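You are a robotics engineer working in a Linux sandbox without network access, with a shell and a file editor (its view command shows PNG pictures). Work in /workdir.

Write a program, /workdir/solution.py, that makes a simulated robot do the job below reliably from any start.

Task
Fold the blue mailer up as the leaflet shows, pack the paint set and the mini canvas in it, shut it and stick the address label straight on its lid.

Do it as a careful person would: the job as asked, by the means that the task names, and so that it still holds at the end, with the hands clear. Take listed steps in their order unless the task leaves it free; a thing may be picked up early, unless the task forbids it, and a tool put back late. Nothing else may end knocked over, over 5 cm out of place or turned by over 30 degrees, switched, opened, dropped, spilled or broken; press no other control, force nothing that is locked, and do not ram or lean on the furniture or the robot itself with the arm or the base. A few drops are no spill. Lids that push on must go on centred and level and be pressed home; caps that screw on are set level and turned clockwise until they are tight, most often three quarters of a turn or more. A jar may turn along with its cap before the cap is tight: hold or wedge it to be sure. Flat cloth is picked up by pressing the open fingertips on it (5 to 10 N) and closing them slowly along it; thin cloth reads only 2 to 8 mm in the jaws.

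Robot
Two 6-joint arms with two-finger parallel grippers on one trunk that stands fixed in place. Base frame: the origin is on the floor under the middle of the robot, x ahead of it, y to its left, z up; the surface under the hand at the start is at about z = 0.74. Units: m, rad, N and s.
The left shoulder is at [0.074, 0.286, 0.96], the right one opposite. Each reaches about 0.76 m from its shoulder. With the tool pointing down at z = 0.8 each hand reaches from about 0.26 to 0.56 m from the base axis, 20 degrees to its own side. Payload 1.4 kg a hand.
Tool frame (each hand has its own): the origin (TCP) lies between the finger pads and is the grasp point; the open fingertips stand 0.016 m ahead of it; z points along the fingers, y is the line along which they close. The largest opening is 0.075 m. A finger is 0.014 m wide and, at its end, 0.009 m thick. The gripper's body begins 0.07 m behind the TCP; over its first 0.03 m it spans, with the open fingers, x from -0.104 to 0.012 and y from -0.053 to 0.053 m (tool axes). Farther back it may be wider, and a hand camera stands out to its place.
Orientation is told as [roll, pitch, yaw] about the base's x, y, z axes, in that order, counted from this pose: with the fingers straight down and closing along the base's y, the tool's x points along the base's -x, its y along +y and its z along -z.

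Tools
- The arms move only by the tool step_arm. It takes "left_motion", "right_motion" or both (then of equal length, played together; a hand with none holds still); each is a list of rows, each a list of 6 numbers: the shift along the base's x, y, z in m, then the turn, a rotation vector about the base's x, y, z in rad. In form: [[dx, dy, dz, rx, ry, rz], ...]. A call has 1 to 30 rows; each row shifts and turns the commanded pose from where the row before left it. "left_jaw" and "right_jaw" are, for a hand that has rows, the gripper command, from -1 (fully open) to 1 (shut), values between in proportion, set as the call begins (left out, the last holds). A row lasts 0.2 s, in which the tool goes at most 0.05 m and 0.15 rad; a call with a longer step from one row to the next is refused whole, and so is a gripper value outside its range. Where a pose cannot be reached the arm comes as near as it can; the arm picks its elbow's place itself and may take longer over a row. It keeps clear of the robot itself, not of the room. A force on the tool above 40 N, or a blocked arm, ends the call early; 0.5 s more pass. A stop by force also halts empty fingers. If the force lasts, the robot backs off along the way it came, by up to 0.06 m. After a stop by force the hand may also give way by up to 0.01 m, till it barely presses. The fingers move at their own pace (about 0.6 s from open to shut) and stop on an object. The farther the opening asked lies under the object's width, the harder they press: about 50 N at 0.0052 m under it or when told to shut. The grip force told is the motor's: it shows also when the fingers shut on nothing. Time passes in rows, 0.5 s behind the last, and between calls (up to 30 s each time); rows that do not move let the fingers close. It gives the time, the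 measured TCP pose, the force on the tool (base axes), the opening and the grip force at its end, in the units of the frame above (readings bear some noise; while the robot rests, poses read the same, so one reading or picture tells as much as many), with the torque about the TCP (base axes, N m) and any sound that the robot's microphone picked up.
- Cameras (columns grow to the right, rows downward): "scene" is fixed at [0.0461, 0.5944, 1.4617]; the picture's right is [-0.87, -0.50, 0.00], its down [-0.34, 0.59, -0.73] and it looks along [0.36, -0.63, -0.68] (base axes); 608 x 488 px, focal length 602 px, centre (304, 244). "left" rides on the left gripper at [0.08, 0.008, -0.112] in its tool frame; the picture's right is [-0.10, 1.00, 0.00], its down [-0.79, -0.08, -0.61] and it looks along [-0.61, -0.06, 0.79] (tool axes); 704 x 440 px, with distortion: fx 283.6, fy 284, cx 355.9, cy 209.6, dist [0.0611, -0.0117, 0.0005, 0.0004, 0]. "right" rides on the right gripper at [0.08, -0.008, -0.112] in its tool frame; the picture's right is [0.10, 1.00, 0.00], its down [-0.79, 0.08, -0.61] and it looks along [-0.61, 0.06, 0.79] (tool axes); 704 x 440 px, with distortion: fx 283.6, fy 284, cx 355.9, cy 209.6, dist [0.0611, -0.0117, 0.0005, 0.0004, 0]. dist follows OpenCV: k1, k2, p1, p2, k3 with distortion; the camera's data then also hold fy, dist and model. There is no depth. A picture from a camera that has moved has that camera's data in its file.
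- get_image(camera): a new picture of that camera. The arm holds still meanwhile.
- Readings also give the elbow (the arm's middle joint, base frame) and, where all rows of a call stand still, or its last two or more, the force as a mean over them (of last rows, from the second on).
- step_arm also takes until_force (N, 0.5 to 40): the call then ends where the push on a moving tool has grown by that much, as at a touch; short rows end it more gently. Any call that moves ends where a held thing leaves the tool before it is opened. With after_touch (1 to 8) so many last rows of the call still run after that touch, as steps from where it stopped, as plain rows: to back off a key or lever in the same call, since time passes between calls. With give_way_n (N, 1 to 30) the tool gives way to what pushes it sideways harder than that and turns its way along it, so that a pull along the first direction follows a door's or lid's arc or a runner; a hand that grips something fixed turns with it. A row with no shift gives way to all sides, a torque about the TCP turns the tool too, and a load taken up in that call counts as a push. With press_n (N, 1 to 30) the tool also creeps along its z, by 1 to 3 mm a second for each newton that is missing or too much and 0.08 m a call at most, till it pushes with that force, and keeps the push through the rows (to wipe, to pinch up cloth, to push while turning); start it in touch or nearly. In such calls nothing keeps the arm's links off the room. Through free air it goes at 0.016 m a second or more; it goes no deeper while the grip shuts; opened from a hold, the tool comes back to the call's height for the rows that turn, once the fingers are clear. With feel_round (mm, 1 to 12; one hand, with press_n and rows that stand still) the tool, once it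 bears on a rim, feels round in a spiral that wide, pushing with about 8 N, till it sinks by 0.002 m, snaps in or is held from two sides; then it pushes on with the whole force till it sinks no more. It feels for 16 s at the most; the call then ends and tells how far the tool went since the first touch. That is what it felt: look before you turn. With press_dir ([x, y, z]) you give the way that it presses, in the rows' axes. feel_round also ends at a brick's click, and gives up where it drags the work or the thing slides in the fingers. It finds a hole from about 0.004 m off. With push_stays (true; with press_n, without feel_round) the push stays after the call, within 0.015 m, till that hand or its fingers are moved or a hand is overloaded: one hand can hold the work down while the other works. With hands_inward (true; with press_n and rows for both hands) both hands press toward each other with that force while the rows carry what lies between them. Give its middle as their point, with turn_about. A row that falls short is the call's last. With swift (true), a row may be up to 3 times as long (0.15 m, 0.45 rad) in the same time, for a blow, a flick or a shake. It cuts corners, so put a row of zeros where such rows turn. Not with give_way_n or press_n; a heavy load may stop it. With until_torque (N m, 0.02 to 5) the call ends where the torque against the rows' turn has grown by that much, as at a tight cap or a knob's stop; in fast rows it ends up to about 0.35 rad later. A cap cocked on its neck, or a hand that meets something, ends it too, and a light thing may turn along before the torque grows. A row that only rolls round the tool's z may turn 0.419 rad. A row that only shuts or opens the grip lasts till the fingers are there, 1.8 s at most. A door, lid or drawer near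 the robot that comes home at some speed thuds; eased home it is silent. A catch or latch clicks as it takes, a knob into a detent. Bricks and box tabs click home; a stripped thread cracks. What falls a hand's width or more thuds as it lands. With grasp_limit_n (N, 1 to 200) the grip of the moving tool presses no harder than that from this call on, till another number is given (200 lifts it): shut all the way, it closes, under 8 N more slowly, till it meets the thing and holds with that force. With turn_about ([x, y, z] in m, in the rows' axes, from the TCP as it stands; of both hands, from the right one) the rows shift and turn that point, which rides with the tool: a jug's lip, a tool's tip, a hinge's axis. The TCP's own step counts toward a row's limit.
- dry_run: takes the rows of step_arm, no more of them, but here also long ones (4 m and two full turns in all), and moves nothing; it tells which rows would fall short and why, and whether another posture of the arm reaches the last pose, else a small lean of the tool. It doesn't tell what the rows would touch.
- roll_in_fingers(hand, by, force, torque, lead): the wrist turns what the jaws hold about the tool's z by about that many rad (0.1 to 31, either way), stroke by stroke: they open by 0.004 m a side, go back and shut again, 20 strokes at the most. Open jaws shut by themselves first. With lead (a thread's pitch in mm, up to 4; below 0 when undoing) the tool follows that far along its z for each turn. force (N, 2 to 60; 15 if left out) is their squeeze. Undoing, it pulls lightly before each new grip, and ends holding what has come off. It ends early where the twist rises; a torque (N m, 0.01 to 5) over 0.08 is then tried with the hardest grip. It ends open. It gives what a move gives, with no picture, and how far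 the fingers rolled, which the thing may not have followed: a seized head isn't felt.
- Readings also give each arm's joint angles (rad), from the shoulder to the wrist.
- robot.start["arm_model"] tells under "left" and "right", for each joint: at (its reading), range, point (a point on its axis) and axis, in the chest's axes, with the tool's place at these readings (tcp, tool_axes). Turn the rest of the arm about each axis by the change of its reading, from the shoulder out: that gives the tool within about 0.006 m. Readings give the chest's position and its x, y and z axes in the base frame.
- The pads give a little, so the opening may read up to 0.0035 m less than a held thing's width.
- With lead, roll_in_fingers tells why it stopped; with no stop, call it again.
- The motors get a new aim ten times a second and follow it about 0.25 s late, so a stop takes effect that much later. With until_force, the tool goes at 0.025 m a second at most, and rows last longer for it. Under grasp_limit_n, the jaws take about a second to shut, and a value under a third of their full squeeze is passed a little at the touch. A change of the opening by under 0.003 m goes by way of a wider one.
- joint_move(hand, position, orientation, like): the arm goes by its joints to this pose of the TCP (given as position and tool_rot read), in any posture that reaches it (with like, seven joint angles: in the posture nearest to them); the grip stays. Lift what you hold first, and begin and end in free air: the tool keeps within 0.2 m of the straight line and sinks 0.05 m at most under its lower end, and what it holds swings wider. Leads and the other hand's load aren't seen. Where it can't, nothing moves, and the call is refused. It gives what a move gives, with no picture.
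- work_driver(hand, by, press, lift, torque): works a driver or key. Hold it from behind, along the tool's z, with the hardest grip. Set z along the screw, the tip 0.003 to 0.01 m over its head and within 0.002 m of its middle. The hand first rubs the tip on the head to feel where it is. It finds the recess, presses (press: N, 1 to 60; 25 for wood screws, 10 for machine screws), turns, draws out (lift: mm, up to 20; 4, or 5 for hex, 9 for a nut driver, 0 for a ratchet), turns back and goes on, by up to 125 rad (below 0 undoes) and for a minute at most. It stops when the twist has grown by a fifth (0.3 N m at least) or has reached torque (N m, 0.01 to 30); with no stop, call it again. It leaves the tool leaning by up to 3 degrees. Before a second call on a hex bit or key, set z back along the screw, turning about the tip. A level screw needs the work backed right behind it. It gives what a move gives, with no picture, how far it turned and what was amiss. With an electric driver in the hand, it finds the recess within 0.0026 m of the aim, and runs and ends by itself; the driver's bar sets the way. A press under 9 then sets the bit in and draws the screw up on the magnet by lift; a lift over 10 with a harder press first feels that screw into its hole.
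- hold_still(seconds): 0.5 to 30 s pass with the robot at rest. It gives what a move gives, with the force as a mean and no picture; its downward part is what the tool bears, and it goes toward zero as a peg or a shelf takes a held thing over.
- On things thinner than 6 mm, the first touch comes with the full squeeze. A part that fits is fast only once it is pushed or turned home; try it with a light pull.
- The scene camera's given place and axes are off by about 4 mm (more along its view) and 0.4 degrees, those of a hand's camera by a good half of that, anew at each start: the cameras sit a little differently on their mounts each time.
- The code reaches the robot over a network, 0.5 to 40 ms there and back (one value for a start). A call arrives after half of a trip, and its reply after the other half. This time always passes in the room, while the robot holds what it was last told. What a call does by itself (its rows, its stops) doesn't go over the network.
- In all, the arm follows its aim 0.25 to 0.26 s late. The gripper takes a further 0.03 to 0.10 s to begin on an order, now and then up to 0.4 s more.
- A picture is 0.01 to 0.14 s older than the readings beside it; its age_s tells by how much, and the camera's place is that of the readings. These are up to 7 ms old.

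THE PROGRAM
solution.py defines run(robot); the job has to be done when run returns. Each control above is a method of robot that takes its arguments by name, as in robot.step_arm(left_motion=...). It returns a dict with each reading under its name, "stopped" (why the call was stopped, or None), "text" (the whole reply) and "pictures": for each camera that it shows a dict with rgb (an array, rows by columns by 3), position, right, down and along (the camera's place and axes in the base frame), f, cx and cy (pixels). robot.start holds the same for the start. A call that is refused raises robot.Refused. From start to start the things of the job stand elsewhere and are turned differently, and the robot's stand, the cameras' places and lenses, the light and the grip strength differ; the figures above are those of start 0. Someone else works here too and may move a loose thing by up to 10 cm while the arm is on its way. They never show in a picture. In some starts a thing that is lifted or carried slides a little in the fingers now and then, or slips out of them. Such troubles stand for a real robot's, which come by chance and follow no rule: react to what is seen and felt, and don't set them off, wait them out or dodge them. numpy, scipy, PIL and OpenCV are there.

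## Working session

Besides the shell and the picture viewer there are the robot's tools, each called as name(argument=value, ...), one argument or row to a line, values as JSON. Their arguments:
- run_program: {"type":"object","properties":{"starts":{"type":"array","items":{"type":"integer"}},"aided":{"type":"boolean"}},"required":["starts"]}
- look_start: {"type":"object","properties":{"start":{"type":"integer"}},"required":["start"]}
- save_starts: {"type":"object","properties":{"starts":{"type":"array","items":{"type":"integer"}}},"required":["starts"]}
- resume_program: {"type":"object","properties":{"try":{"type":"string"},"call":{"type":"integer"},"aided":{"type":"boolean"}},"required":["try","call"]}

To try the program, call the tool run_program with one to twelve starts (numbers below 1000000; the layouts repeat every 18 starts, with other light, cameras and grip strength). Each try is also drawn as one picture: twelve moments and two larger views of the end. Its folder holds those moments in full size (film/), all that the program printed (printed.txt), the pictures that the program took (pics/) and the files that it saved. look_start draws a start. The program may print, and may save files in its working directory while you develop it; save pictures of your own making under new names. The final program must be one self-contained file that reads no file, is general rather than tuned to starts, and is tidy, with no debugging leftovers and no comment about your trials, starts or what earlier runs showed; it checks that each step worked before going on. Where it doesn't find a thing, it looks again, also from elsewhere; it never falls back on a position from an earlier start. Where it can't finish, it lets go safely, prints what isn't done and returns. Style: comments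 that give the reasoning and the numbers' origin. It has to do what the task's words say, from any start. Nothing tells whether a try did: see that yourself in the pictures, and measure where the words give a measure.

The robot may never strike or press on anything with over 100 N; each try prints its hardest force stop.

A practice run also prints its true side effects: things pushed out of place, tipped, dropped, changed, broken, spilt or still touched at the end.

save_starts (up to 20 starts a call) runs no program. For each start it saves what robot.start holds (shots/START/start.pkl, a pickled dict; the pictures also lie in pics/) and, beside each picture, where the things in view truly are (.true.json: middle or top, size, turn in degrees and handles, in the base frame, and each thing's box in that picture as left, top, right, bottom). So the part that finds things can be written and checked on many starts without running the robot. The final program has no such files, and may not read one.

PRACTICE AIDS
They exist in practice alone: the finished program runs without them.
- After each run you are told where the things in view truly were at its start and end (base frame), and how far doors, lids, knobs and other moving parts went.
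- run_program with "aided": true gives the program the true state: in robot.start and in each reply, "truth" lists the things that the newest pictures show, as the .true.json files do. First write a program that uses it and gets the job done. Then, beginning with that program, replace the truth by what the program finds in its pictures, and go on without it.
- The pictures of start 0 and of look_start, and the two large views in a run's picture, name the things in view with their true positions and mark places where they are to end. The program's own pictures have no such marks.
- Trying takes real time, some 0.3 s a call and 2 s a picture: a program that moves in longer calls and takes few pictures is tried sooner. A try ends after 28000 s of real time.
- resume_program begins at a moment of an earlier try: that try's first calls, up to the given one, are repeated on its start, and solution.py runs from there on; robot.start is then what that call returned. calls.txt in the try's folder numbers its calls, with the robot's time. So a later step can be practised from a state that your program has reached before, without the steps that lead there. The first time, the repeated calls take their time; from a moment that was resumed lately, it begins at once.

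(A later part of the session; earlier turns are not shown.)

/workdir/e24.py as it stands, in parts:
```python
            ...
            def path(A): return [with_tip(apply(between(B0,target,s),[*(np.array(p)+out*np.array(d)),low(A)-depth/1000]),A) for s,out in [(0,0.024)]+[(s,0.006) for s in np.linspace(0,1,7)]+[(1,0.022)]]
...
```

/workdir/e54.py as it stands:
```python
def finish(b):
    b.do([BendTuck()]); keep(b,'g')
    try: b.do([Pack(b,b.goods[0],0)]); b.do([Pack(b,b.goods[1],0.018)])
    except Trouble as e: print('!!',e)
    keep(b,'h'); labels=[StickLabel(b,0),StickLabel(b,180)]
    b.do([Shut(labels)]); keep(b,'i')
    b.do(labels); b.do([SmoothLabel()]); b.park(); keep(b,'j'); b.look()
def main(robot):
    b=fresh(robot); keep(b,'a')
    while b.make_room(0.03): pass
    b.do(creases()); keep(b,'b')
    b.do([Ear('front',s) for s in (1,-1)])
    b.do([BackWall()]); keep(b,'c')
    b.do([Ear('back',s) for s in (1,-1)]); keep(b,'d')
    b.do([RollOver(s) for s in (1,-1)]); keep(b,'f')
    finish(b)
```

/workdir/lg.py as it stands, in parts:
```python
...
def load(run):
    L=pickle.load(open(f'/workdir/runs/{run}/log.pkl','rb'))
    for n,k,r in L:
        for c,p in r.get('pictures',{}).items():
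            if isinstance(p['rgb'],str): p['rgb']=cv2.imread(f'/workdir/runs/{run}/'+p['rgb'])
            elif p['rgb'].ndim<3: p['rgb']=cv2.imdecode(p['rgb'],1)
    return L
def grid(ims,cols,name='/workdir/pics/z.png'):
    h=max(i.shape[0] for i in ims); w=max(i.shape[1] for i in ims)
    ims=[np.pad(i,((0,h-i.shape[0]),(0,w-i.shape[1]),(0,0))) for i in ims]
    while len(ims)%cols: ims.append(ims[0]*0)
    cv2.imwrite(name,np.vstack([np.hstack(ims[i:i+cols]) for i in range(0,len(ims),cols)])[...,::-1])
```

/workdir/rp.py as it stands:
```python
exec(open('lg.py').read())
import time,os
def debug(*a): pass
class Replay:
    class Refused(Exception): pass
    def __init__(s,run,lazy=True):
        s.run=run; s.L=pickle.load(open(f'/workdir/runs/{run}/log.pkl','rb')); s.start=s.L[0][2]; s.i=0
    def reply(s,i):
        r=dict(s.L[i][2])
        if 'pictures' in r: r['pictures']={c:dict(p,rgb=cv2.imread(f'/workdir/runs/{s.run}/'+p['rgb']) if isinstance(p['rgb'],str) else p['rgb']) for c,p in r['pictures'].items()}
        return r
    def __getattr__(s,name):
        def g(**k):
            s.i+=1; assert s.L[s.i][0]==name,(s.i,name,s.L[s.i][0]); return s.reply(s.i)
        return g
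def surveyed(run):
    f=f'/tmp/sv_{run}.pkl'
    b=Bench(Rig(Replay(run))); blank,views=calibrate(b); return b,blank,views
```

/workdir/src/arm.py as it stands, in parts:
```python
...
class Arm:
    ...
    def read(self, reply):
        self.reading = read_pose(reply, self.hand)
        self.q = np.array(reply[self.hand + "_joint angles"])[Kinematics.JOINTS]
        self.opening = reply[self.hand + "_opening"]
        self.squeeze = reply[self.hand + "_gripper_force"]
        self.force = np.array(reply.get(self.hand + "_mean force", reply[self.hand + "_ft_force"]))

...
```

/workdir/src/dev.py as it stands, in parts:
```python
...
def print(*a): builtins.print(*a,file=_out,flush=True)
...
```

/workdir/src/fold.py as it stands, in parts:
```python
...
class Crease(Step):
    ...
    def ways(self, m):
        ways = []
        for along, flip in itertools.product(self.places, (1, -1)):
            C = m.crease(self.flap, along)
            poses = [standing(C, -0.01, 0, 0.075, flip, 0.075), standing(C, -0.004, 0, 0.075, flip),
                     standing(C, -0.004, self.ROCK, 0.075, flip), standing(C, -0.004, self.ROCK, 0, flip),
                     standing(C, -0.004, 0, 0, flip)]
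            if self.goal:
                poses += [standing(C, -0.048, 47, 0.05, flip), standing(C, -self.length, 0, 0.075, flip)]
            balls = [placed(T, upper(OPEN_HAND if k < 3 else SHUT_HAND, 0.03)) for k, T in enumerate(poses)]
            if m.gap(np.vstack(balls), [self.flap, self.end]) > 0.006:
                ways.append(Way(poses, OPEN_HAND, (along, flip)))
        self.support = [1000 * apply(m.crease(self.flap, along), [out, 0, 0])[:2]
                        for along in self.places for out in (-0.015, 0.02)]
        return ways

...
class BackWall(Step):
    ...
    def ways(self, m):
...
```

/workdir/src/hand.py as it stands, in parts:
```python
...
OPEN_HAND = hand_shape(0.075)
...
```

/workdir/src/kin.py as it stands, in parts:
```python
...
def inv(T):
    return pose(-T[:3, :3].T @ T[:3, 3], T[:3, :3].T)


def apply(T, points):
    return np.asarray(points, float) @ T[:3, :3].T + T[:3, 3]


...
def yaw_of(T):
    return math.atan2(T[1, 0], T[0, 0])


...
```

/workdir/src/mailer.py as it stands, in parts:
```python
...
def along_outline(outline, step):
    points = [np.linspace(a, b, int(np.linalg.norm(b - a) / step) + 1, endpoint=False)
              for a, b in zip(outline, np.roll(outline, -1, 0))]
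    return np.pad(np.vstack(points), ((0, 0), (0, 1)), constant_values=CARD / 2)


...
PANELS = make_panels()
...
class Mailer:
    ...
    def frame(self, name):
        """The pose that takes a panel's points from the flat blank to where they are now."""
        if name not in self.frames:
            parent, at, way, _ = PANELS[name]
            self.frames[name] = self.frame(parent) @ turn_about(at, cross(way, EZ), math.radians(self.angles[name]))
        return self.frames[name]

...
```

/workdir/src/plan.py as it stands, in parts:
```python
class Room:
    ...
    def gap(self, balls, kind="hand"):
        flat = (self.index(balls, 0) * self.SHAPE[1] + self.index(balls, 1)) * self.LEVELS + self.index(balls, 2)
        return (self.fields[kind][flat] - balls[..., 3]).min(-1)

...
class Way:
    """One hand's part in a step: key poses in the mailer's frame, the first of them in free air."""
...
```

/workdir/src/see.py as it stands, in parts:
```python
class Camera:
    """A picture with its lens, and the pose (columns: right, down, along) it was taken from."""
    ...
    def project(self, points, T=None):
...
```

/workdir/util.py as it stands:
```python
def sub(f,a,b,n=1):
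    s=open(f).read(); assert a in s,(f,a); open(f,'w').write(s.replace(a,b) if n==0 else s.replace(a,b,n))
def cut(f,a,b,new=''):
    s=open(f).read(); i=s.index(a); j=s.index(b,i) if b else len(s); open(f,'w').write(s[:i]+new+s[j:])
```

```bash
cd /workdir; cat > /tmp/ed.py <<'E'
exec(open('util.py').read())
f='src/fold.py'
sub(f,'''            if m.gap(np.vstack(balls), [self.flap, self.end]) > 0.006:
                ways.append(Way(poses, OPEN_HAND, (along, flip)))''','''            gap = m.gap(np.vstack(balls), [self.flap, self.end])
            if gap > 0:
                ways.append(Way(poses, OPEN_HAND, (along, flip), max(0, 0.008 - gap)))''')
E
python3 /tmp/ed.py; cat > lk.py <<'E'
exec(open('rp.py').read())
class Looks:
    def __init__(s,run):
        s.run=run; s.R=Replay(run); K=pickle.load(open(f'/workdir/runs/{run}/looks.pkl','rb')); s.head=K[0]; s.K=K[1:]
        s.R.L=[(n,None,{k:v for k,v in r.items() if k in('pictures','truth')}) for n,k,r in s.R.L]
    def cams(s,i):
        out=[]
        for n,c,T,h in s.K[i]['cams']:
            cam=Camera(s.R.reply(n)['pictures'][c]); cam.T=T; cam.hidden=np.unpackbits(h,count=cam.hidden.size).reshape(cam.hidden.shape); cam.arm=None if c=='scene' else c; out.append(cam)
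        return out
def draw(cam,m,col=(255,255,0),im=None):
    im=cam.rgb.copy() if im is None else im
    for name in PANELS:
        P=apply(m.frame(name),along_outline(PANELS[name][3],0.01))
        if ((P-cam.T[:3,3])@cam.T[:3,2]).min()>0.02: cv2.polylines(im,[(cam.project(P)*16).astype(np.int32)],True,col,1,cv2.LINE_AA,4)
    return im
E
cat > t9.py <<'E'
exec(open('lk.py').read())
import collections
for d in sorted(glob.glob('runs/08[34]_*')):
    if not os.path.exists(d+'/looks.pkl'): continue
    K=pickle.load(open(d+'/looks.pkl','rb'))[1:]
    big=[(i,k['by'],round(1000*np.linalg.norm((k['after'][0]-k['before'][0])[:2,3])),round(np.degrees(yaw_of(inv(k['before'][0])@k['after'][0]))),k['tilt']) for i,k in enumerate(K) if np.linalg.norm((k['after'][0]-k['before'][0])[:2,3])>0.015 or k['tilt']>2]
    print(d[5:],len(K),big)
X=Looks('084_start59'); print([(i,k['by'][:9]) for i,k in enumerate(X.K)])
ims=[]
for i in (2,12,24,28,33,36):
    ims+=[c.rgb for c in X.cams(i)]
grid([cv2.resize(i,None,fx=0.65,fy=0.65,interpolation=cv2.INTER_AREA) for i in ims],4)
E
python3 t9.py
```

```text
083_start36 60 [(13, 'Crease.run', 34, -1, 0)]
083_start38 42 [(40, 'RollOver.lock', 22, 0, 8), (41, 'Bench.arrange', 421, -81, 89)]
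083_start41 48 [(47, 'Shut.run', 46, -4, 13)]
083_start42 52 [(50, 'once', 47, 0, 0)]
083_start43 43 [(41, 'RollOver.lock', 21, -1, 7), (42, 'Bench.arrange', 351, 15, 8)]
083_start44 41 [(3, 'Crease.run', 15, 1, 0), (38, 'RollOver.lock', 24, -1, 8), (39, 'Bench.arrange', 479, -2, 8), (40, 'Bench.arrange', 219, -43, 3)]
083_start46 54 []
083_start47 52 [(16, 'Crease.run', 17, 1, 0), (40, 'RollOver.lock', 22, 0, 8), (41, 'Bench.arrange', 310, 9, 9), (42, 'Bench.arrange', 123, 1, 0), (44, 'Bench.do', 51, 5, 0), (50, 'RollOver.lock', 96, -5, 53), (51, 'RollOver.lock', 15, -2, 18)]
083_start52 46 [(43, 'RollOver.lock', 13, 0, 11), (45, 'RollOver.lock', 103, -6, 0)]
084_start54 21 []
084_start55 51 []
084_start56 58 [(35, 'Bench.do', 60, -10, 5), (37, 'Bench.do', 27, 19, 1), (42, 'Bench.do', 93, -2, 0), (43, 'Bench.do', 21, 0, 0), (46, 'RollOver.lock', 21, 0, 0)]
084_start57 36 []
084_start58 57 [(15, 'Crease.run', 16, -1, 0), (25, 'Crease.run', 15, -2, 0), (35, 'Bench.do', 1, -2, 22), (36, 'Bench.arrange', 27, -4, 27), (37, 'Bench.arrange', 17, -6, 27), (38, 'Bench.do', 37, 1, 27), (39, 'Bench.do', 25, 4, 14), (49, 'Bench.do', 105, 26, 36), (50, 'Bench.arrange', 110, -50, 0), (52, 'Bench.do', 98, 3, 5), (53, 'Bench.do', 404, 14, 89), (54, 'Bench.arrange', 31, 28, 89), (55, 'Bench.arrange', 29, 27, 89), (56, 'Bench.arrange', 16, 13, 85)]
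084_start59 47 [(33, 'RollOver.lock', 19, 0, 0)]
084_start60 57 []
084_start61 40 []
084_start62 40 [(23, 'Crease.run', 18, 2, 0), (37, 'Bench.do', 103, -3, 1), (38, 'Bench.do', 51, 84, 25), (39, 'Bench.arrange', 125, -89, 11)]
084_start64 54 [(45, 'RollOver.lock', 20, 1, 0)]
[(0, 'Crease.ru'), (1, 'Crease.ru'), (2, 'Crease.ru'), (3, 'Crease.ru'), (4, 'Crease.ru'), (5, 'Crease.ru'), (6, 'Bench.arr'), (7, 'Crease.ru'), (8, 'Crease.ru'), (9, 'Crease.ru'), (10, 'Crease.ru'), (11, 'Crease.ru'), (12, 'Crease.ru'), (13, 'Crease.ru'), (14, 'Crease.ru'), (15, 'Crease.ru'), (16, 'Crease.ru'), (17, 'Crease.ru'), (18, 'Crease.ru'), (19, 'Crease.ru'), (20, 'Crease.ru'), (21, 'Crease.ru'), (22, 'Bench.arr'), (23, 'Ear.run'), (24, 'Bench.arr'), (25, 'Ear.run'), (26, 'Bench.arr'), (27, 'BackWall.'), (28, 'Bench.arr'), (29, 'Ear.run'), (30, 'Bench.arr'), (31, 'Ear.run'), (32, 'RollOver.'), (33, 'RollOver.'), (34, 'Bench.arr'), (35, 'RollOver.'), (36, 'RollOver.'), (37, 'BendTuck.'), (38, 'Pack.run'), (39, 'Pack.run'), (40, 'Bench.arr'), (41, 'Bench.do'), (42, 'Bench.arr'), (43, 'Shut.run'), (44, 'Shut.run'), (45, 'Bench.do'), (46, 'Shut.run')]
```

View /workdir/pics/z.png

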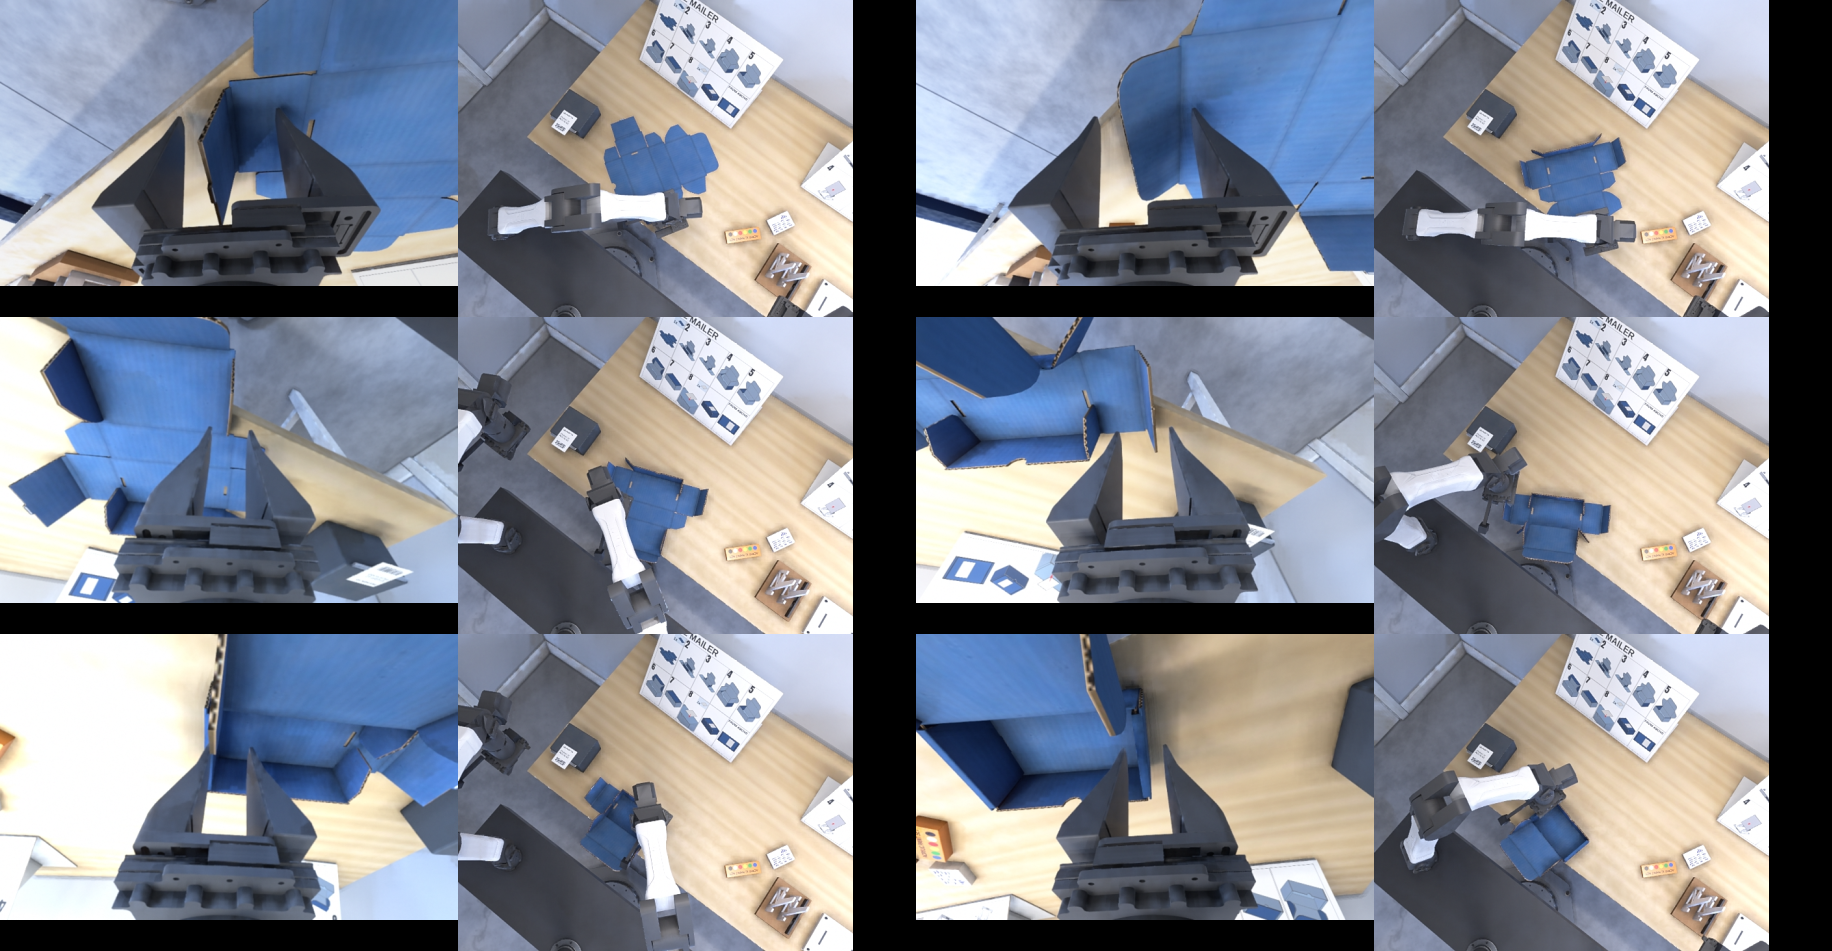

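```bash
cd /workdir; sed -n 1,104p src/kin.py; sed -n 62,68p src/hand.py
```

```text
import contextlib
import itertools
import math
import re
import time

import cv2
import numpy as np
from scipy import ndimage, optimize, sparse
from scipy.sparse.csgraph import dijkstra
from scipy.spatial import ConvexHull, cKDTree
from scipy.spatial.distance import cdist
from scipy.spatial.transform import Rotation

EX, EY, EZ = np.eye(3)
HANDS = ("left", "right")
TABLE = 0.740
DOWN = np.diag([-1.0, 1.0, -1.0])   # tool axes (columns) at tool_rot = 0


def unit(v):
    v = np.asarray(v, float)
    return v / np.linalg.norm(v)


def cross(a, b):
    """np.cross for one pair, many times faster."""
    return np.array([a[1] * b[2] - a[2] * b[1], a[2] * b[0] - a[0] * b[2], a[0] * b[1] - a[1] * b[0]])


def dot(a, b):
    return (a * b).sum(-1)


def rot(vec):
    """Rotation matrix of a rotation vector."""
    return cv2.Rodrigues(np.asarray(vec, float))[0]


def rotvec(matrix):
    return Rotation.from_matrix(matrix).as_rotvec()


def wrap(angle):
    return (angle + np.pi) % (2 * np.pi) - np.pi


def pose(position=(0, 0, 0), axes=None):
    T = np.eye(4)
    T[:3, 3] = position
    if axes is not None:
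        T[:3, :3] = axes
    return T


def inv(T):
    return pose(-T[:3, :3].T @ T[:3, 3], T[:3, :3].T)


def apply(T, points):
    return np.asarray(points, float) @ T[:3, :3].T + T[:3, 3]


def turn_about(point, axis, angle):
    R = rot(np.asarray(axis, float) * angle)
    return pose(point - R @ point, R)


def between(A, B, s):
    """The pose a share s of the way from A to B."""
    turn = rotvec(B[:3, :3] @ A[:3, :3].T)
    return pose(A[:3, 3] + s * (B[:3, 3] - A[:3, 3]), rot(s * turn) @ A[:3, :3])


def shifted(T, shift):
    return pose(T[:3, 3] + shift, T[:3, :3])


def nudged(T, step):
    """T moved by a shift and a rotation vector in its own axes."""
    return T @ pose(step[:3], rot(step[3:]))


def on_table(x, y, yaw):
    return pose([x, y, TABLE], rot(yaw * EZ))


def yaw_of(T):
    return math.atan2(T[1, 0], T[0, 0])


def least_squares(errors, x, step, scale=None, rounds=4):
    """Gauss-Newton from x. Errors far beyond scale count little. Gives x, its errors and its information."""
    x = np.array(x, float)
    for _ in range(rounds):
        e = errors(x)
        J = np.array([(errors(x + d) - e) / step for d in step * np.eye(len(x))]).T
        change = np.zeros(len(x))
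        for k in range(1 if scale is None else 4):
            weight = np.ones(len(e)) if k == 0 else 1 / (1 + ((e + J @ change) / scale) ** 2)
            information = (J.T * weight) @ J + 1e-9 * np.eye(len(x))
            change = -np.linalg.solve(information, (J.T * weight) @ e)
        x += change
    return x, errors(x), information

def placed(T, balls):
    """Balls carried to one pose or to many."""
    centres = balls[:, :3] @ np.swapaxes(T[..., :3, :3], -1, -2) + T[..., None, :3, 3]
    return np.concatenate([centres, np.broadcast_to(balls[:, 3:], centres.shape[:-1] + (1,))], -1)
```

```bash
cd /workdir; wc -l src/*.py x.py e54.py; cat src/see.py src/mailer.py
```

```text
   232 src/arm.py
   296 src/bench.py
   146 src/blank.py
    48 src/dev.py
   549 src/fold.py
    92 src/hand.py
   184 src/kin.py
   136 src/mailer.py
   286 src/pack.py
   305 src/plan.py
    80 src/see.py
   106 src/survey.py
    92 src/things.py
    89 x.py
    16 e54.py
  2657 total


class Camera:
    """A picture with its lens, and the pose (columns: right, down, along) it was taken from."""

    def __init__(self, picture):
        self.rgb = np.asarray(picture["rgb"])
        self.f = np.array([picture["f"], picture.get("fy", picture["f"])])
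        # The given centre counts from the picture's corner, numpy from the first pixel's middle.
        self.centre = np.array([picture["cx"], picture["cy"]]) - 0.5
        self.dist = np.array(picture.get("dist", np.zeros(5)), float)
        axes = np.array([picture["right"], picture["down"], picture["along"]], float).T
        self.T = pose(picture["position"], Rotation.from_matrix(axes).as_matrix())
        self.given, self.arm = self.T, None
        self.hidden, self.colours = np.zeros(self.rgb.shape[:2], np.uint8), {}

    @property
    def chroma(self):
        return self.rgb[..., 2].astype(np.float32) - self.rgb[..., 0]

    @property
    def blue(self):
        return self.chroma / (self.rgb[..., 2].astype(np.float32) + self.rgb[..., 0] + 20)

    def shows(self, colour):
        """1 where the picture has a colour, else 0. The limits lie between what the things show in any light."""
        if not self.colours:
            blue, light = self.blue, self.rgb.max(-1)
            # Colour casts and glare differ, so the other colours are told from the table as it looks in this picture.
            table = np.median(np.r_[blue[(blue < -0.06) & (light > 85)][::7], -0.12])
            warm = blue < 0.5 * table
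            grey, orange = ~warm & (blue < 0.2), (blue < 1.4 * table - 0.04) & (light > 85)
            masks = {"card": blue > 0.22, "wood": warm & ~orange & (light > 85), "orange": orange,
                     "white": grey & (light > 135), "dark": grey & (light < 125)}
            self.colours = {name: np.packbits(mask & (self.hidden == 0)) for name, mask in masks.items()}
        return np.unpackbits(self.colours[colour], count=self.hidden.size).reshape(self.hidden.shape).astype(np.float32)

    def hide(self, balls):
        """Marks what lies behind the hull of some balls."""
        depth = (balls[:, :3] - self.T[:3, 3]) @ self.T[:3, 2]
        balls = balls[depth > 0.02]
        # The balls cut the corners of the fingers' roots, which are nearest to the hand's camera.
        margin = np.interp(depth[depth > 0.02], [0.08, 0.14], [0.008, 0.002])[:, None, None]
        if len(balls):
            ring = np.array([(math.cos(a), math.sin(a), 0) for a in np.arange(8) * np.pi / 4]) @ self.T[:3, :3].T
            pixels = self.project(balls[:, None, :3] + (balls[:, None, 3:] + margin) * ring).reshape(-1, 2)
            cv2.fillConvexPoly(self.hidden, cv2.convexHull(pixels.astype(np.int32)), 1)

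    def project(self, points, T=None):
        T = self.T if T is None else T
        p = (np.asarray(points, float) - T[:3, 3]) @ T[:3, :3]
        z = np.maximum(p[..., 2], 1e-3)
        x, y = p[..., 0] / z, p[..., 1] / z
        k1, k2, p1, p2, k3 = self.dist
        r2 = np.minimum(x * x + y * y, 3.0)   # the polynomial holds inside the picture only
        g = 1 + r2 * (k1 + r2 * (k2 + r2 * k3))
        out = np.stack([x * g + 2 * p1 * x * y + p2 * (r2 + 2 * x * x),
                        y * g + p1 * (r2 + 2 * y * y) + 2 * p2 * x * y], -1)
        return out * self.f + self.centre

    def rays(self, pixels):
        K = np.array([[self.f[0], 0, self.centre[0]], [0, self.f[1], self.centre[1]], [0, 0, 1]])
        p = cv2.undistortPoints(np.asarray(pixels, float).reshape(-1, 1, 2), K, self.dist).reshape(-1, 2)
        return np.c_[p, np.ones(len(p))] @ self.T[:3, :3].T

    def on_plane(self, pixels, z):
        d = self.rays(pixels)
        return self.T[:3, 3] + d * ((z - self.T[2, 3]) / d[:, 2])[:, None]

    def inside(self, pixels, border=2):
        h, w = self.rgb.shape[:2]
        return ((pixels[..., 0] > border) & (pixels[..., 0] < w - 1 - border)
                & (pixels[..., 1] > border) & (pixels[..., 1] < h - 1 - border))


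def sample(image, pixels):
    p = np.asarray(pixels, np.float32)
    flat = p.reshape(-1, p.shape[-2], 2) if p.ndim > 2 else p[None]
    out = cv2.remap(image, flat[..., 0], flat[..., 1], cv2.INTER_LINEAR, borderMode=cv2.BORDER_REPLICATE)
    return out.reshape(p.shape[:-1] + image.shape[2:])


def make_panels():
    """name: (parent, a point on the crease, the way from the crease into the panel, outline), on the flat blank (m).

    The sizes were measured on pictures of the blank. A name's second part is the side: 1 right, -1 left.
    """
    tuck = [(73.6, 203), (73.7, 235), (71, 243), (66.3, 249.3), (59.6, 253.5), (52, 255.3)]
    front = [(85, -49), (85, -108.2), (10, -108.2), (7, -101)]
    table = {"floor": (None, (0, 0), (0, 1), box_corners(-88.4, 88.4, -49, 49)),
             "front": ("floor", (0, -49), (0, -1), [(-u, v) for u, v in front] + [(0, -98)] + front[::-1]),
             "back": ("floor", (0, 49), (0, 1), box_corners(-85, 85, 49, 108.2)),
             "lid": ("back", (0, 108.2), (0, 1), box_corners(-78.5, 78.5, 108.2, 203)),
             "tuck": ("lid", (0, 203), (0, 1), tuck + [(-u, v) for u, v in tuck[::-1]])}
    ear = [(85, 52), (128, 52), (131, 55), (131, 89.8), (105.6, 104.4), (85, 105.6)]
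    wing = [(77, 109.5), (90, 113.2), (103, 121.2), (116, 134.3), (128, 150), (128, 177.4), (77, 196)]
    for s in (1, -1):
        sides = {"front ear": ("front", 85, [(u, -v) for u, v in ear[::-1]]),
                 "back ear": ("back", 85, ear),
                 "wing": ("lid", 77, wing),
                 "outer": ("floor", 88.4, box_corners(88.4, 147.3, -50.3, 50.3)),
                 "top": (("outer", s), 147.3, box_corners(147.3, 154.1, -46, 46)),
                 "inner": (("top", s), 154.1, [(154.1, -46), (212, -43), (212, 43), (154.1, 46)])}
        for name, (parent, crease, outline) in sides.items():
            table[name, s] = (parent, (s * crease, 0), (s, 0), [(s * u, v) for u, v in outline[::s]])
    return {name: (parent, np.array([*at, 500 * CARD]) / 1000, np.array([*way, 0.0]), np.array(outline) / 1000)
            for name, (parent, at, way, outline) in table.items()}


def hull_sides(outline):
    corners = outline[ConvexHull(outline).vertices]
    along = np.roll(corners, -1, 0) - corners
    normals = np.c_[along[:, 1], -along[:, 0]] / np.linalg.norm(along, axis=1)[:, None]
    return normals, dot(normals, corners)


def along_outline(outline, step):
    points = [np.linspace(a, b, int(np.linalg.norm(b - a) / step) + 1, endpoint=False)
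              for a, b in zip(outline, np.roll(outline, -1, 0))]
    return np.pad(np.vstack(points), ((0, 0), (0, 1)), constant_values=CARD / 2)


HEIGHT = 62   # mm, of the side walls
PANELS = make_panels()
SIDES = {name: hull_sides(panel[3]) for name, panel in PANELS.items()}
EDGES = {name: along_outline(panel[3], 0.025) for name, panel in PANELS.items()}


class Mailer:
    """Where the floor lies and how far each crease is folded (degrees; 0 flat, 90 as in the shut box)."""

    def __init__(self, T, angles=None):
        self.T = T
        self.angles = {name: 0.0 for name in PANELS} | (angles or {})
        self.frames = {"floor": T}

    def folded(self, angles):
        return Mailer(self.T, self.angles | angles)

    def moved(self, T):
        return Mailer(on_table(*T[:2, 3], yaw_of(T)), self.angles)

    def own(self):
        """The same in its own frame."""
        return Mailer(np.eye(4), self.angles)

    def frame(self, name):
        """The pose that takes a panel's points from the flat blank to where they are now."""
        if name not in self.frames:
            parent, at, way, _ = PANELS[name]
            self.frames[name] = self.frame(parent) @ turn_about(at, cross(way, EZ), math.radians(self.angles[name]))
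        return self.frames[name]

    def slope(self, name):
        """A panel's angle with those of the parallel creases before it."""
        parent, _, way, _ = PANELS[name]
        return self.angles[name] + (self.slope(parent) if parent != "floor" and way @ PANELS[parent][2] > 0 else 0)

    def locked(self, side):
        return self.slope(("inner", side)) > 263

    def at(self, name, u, v, w=1.5):
        """A point given in mm on the flat blank; w is 0 on the outer face and 3 on the inner."""
        return apply(self.frame(name), np.array([u, v, w]) / 1000)

    def way(self, name, u, v, w):
        return self.frame(name)[:3, :3] @ unit([u, v, w])

    def crease(self, name, along=0):
        """A frame on a panel's crease, fixed to its parent: x outward, y along the crease, z to the inner face."""
        parent, at, way, outline = PANELS[name]
        side = cross(EZ, way)
        return self.frame(parent) @ pose(at + along / 1000 * np.abs(side), np.c_[way, side, EZ])

    def gap(self, balls, skip=()):
        """The distance between some balls and the panels; a little short off their corners."""
        gaps = []
        for name in PANELS:
            if name not in skip:
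                p = apply(inv(self.frame(name)), balls[..., :3])
                normals, offsets = SIDES[name]
                beside = np.maximum((p[..., :2] @ normals.T - offsets).max(-1), 0)
                gaps.append((np.hypot(beside, p[..., 2] - CARD / 2) - CARD / 2 - balls[..., 3]).min(-1))
        return np.min(gaps, 0)

    def rims(self):
        """Points along the edges of all panels, as balls."""
        points = np.vstack([apply(self.frame(name), EDGES[name]) for name in PANELS])
        return np.c_[points, np.zeros(len(points))]

    def touching(self, name, u, v, axes, face=-1, level=False):
        """The tool pose with the shut fingers at (u, v) and just on a panel's outer (-1) or inner (1) face."""
        F = self.frame(name)
        T = with_tip(self.at(name, u, v, 1.5 + 1.5 * face), axes)
        p = apply(inv(F) @ T, FINGER_EDGES)
        outline = PANELS[name][3]
        over = ((p[:, :2] >= outline.min(0)) & (p[:, :2] <= outline.max(0))).all(1)
        depth = (CARD / 2 - face * (p[over, 2] - CARD / 2)).max()
        away = F[:3, 2] * [1, 1, not level]
        return shifted(T, face * depth * away / (away @ away))

    def grasping(self, name, u, v, flip, tilt=0):
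        """The tool pose with the jaws across a panel, coming over its free edge, tilted in the panel's plane."""
        F = self.frame(name)[:3, :3]
        return tool(self.at(name, u, v), -F @ rot(math.radians(tilt) * EZ) @ PANELS[name][2], flip * F[:, 2])

    def leaning(self, toward, lean, facing):
        """Tool axes: the fingers' flat side faces one way, then the wrist leans toward another (degrees from u)."""
        axis = rot(math.radians(toward) * EZ) @ EY
        return self.T[:3, :3] @ rot(math.radians(lean) * axis) @ rot(math.radians(facing - 180) * EZ) @ DOWN


def crease_moment(length, angle, most=0):
    """What a crease pushes back with (N m) at this angle, when it has been folded that far or to most before."""
    # Measured: the card keeps 0.565 of every degree beyond 13, and springs with 3 N m a radian and metre.
    return 3.0 * length * math.radians(angle - 0.565 * max(0, max(angle, most) - 13))
```

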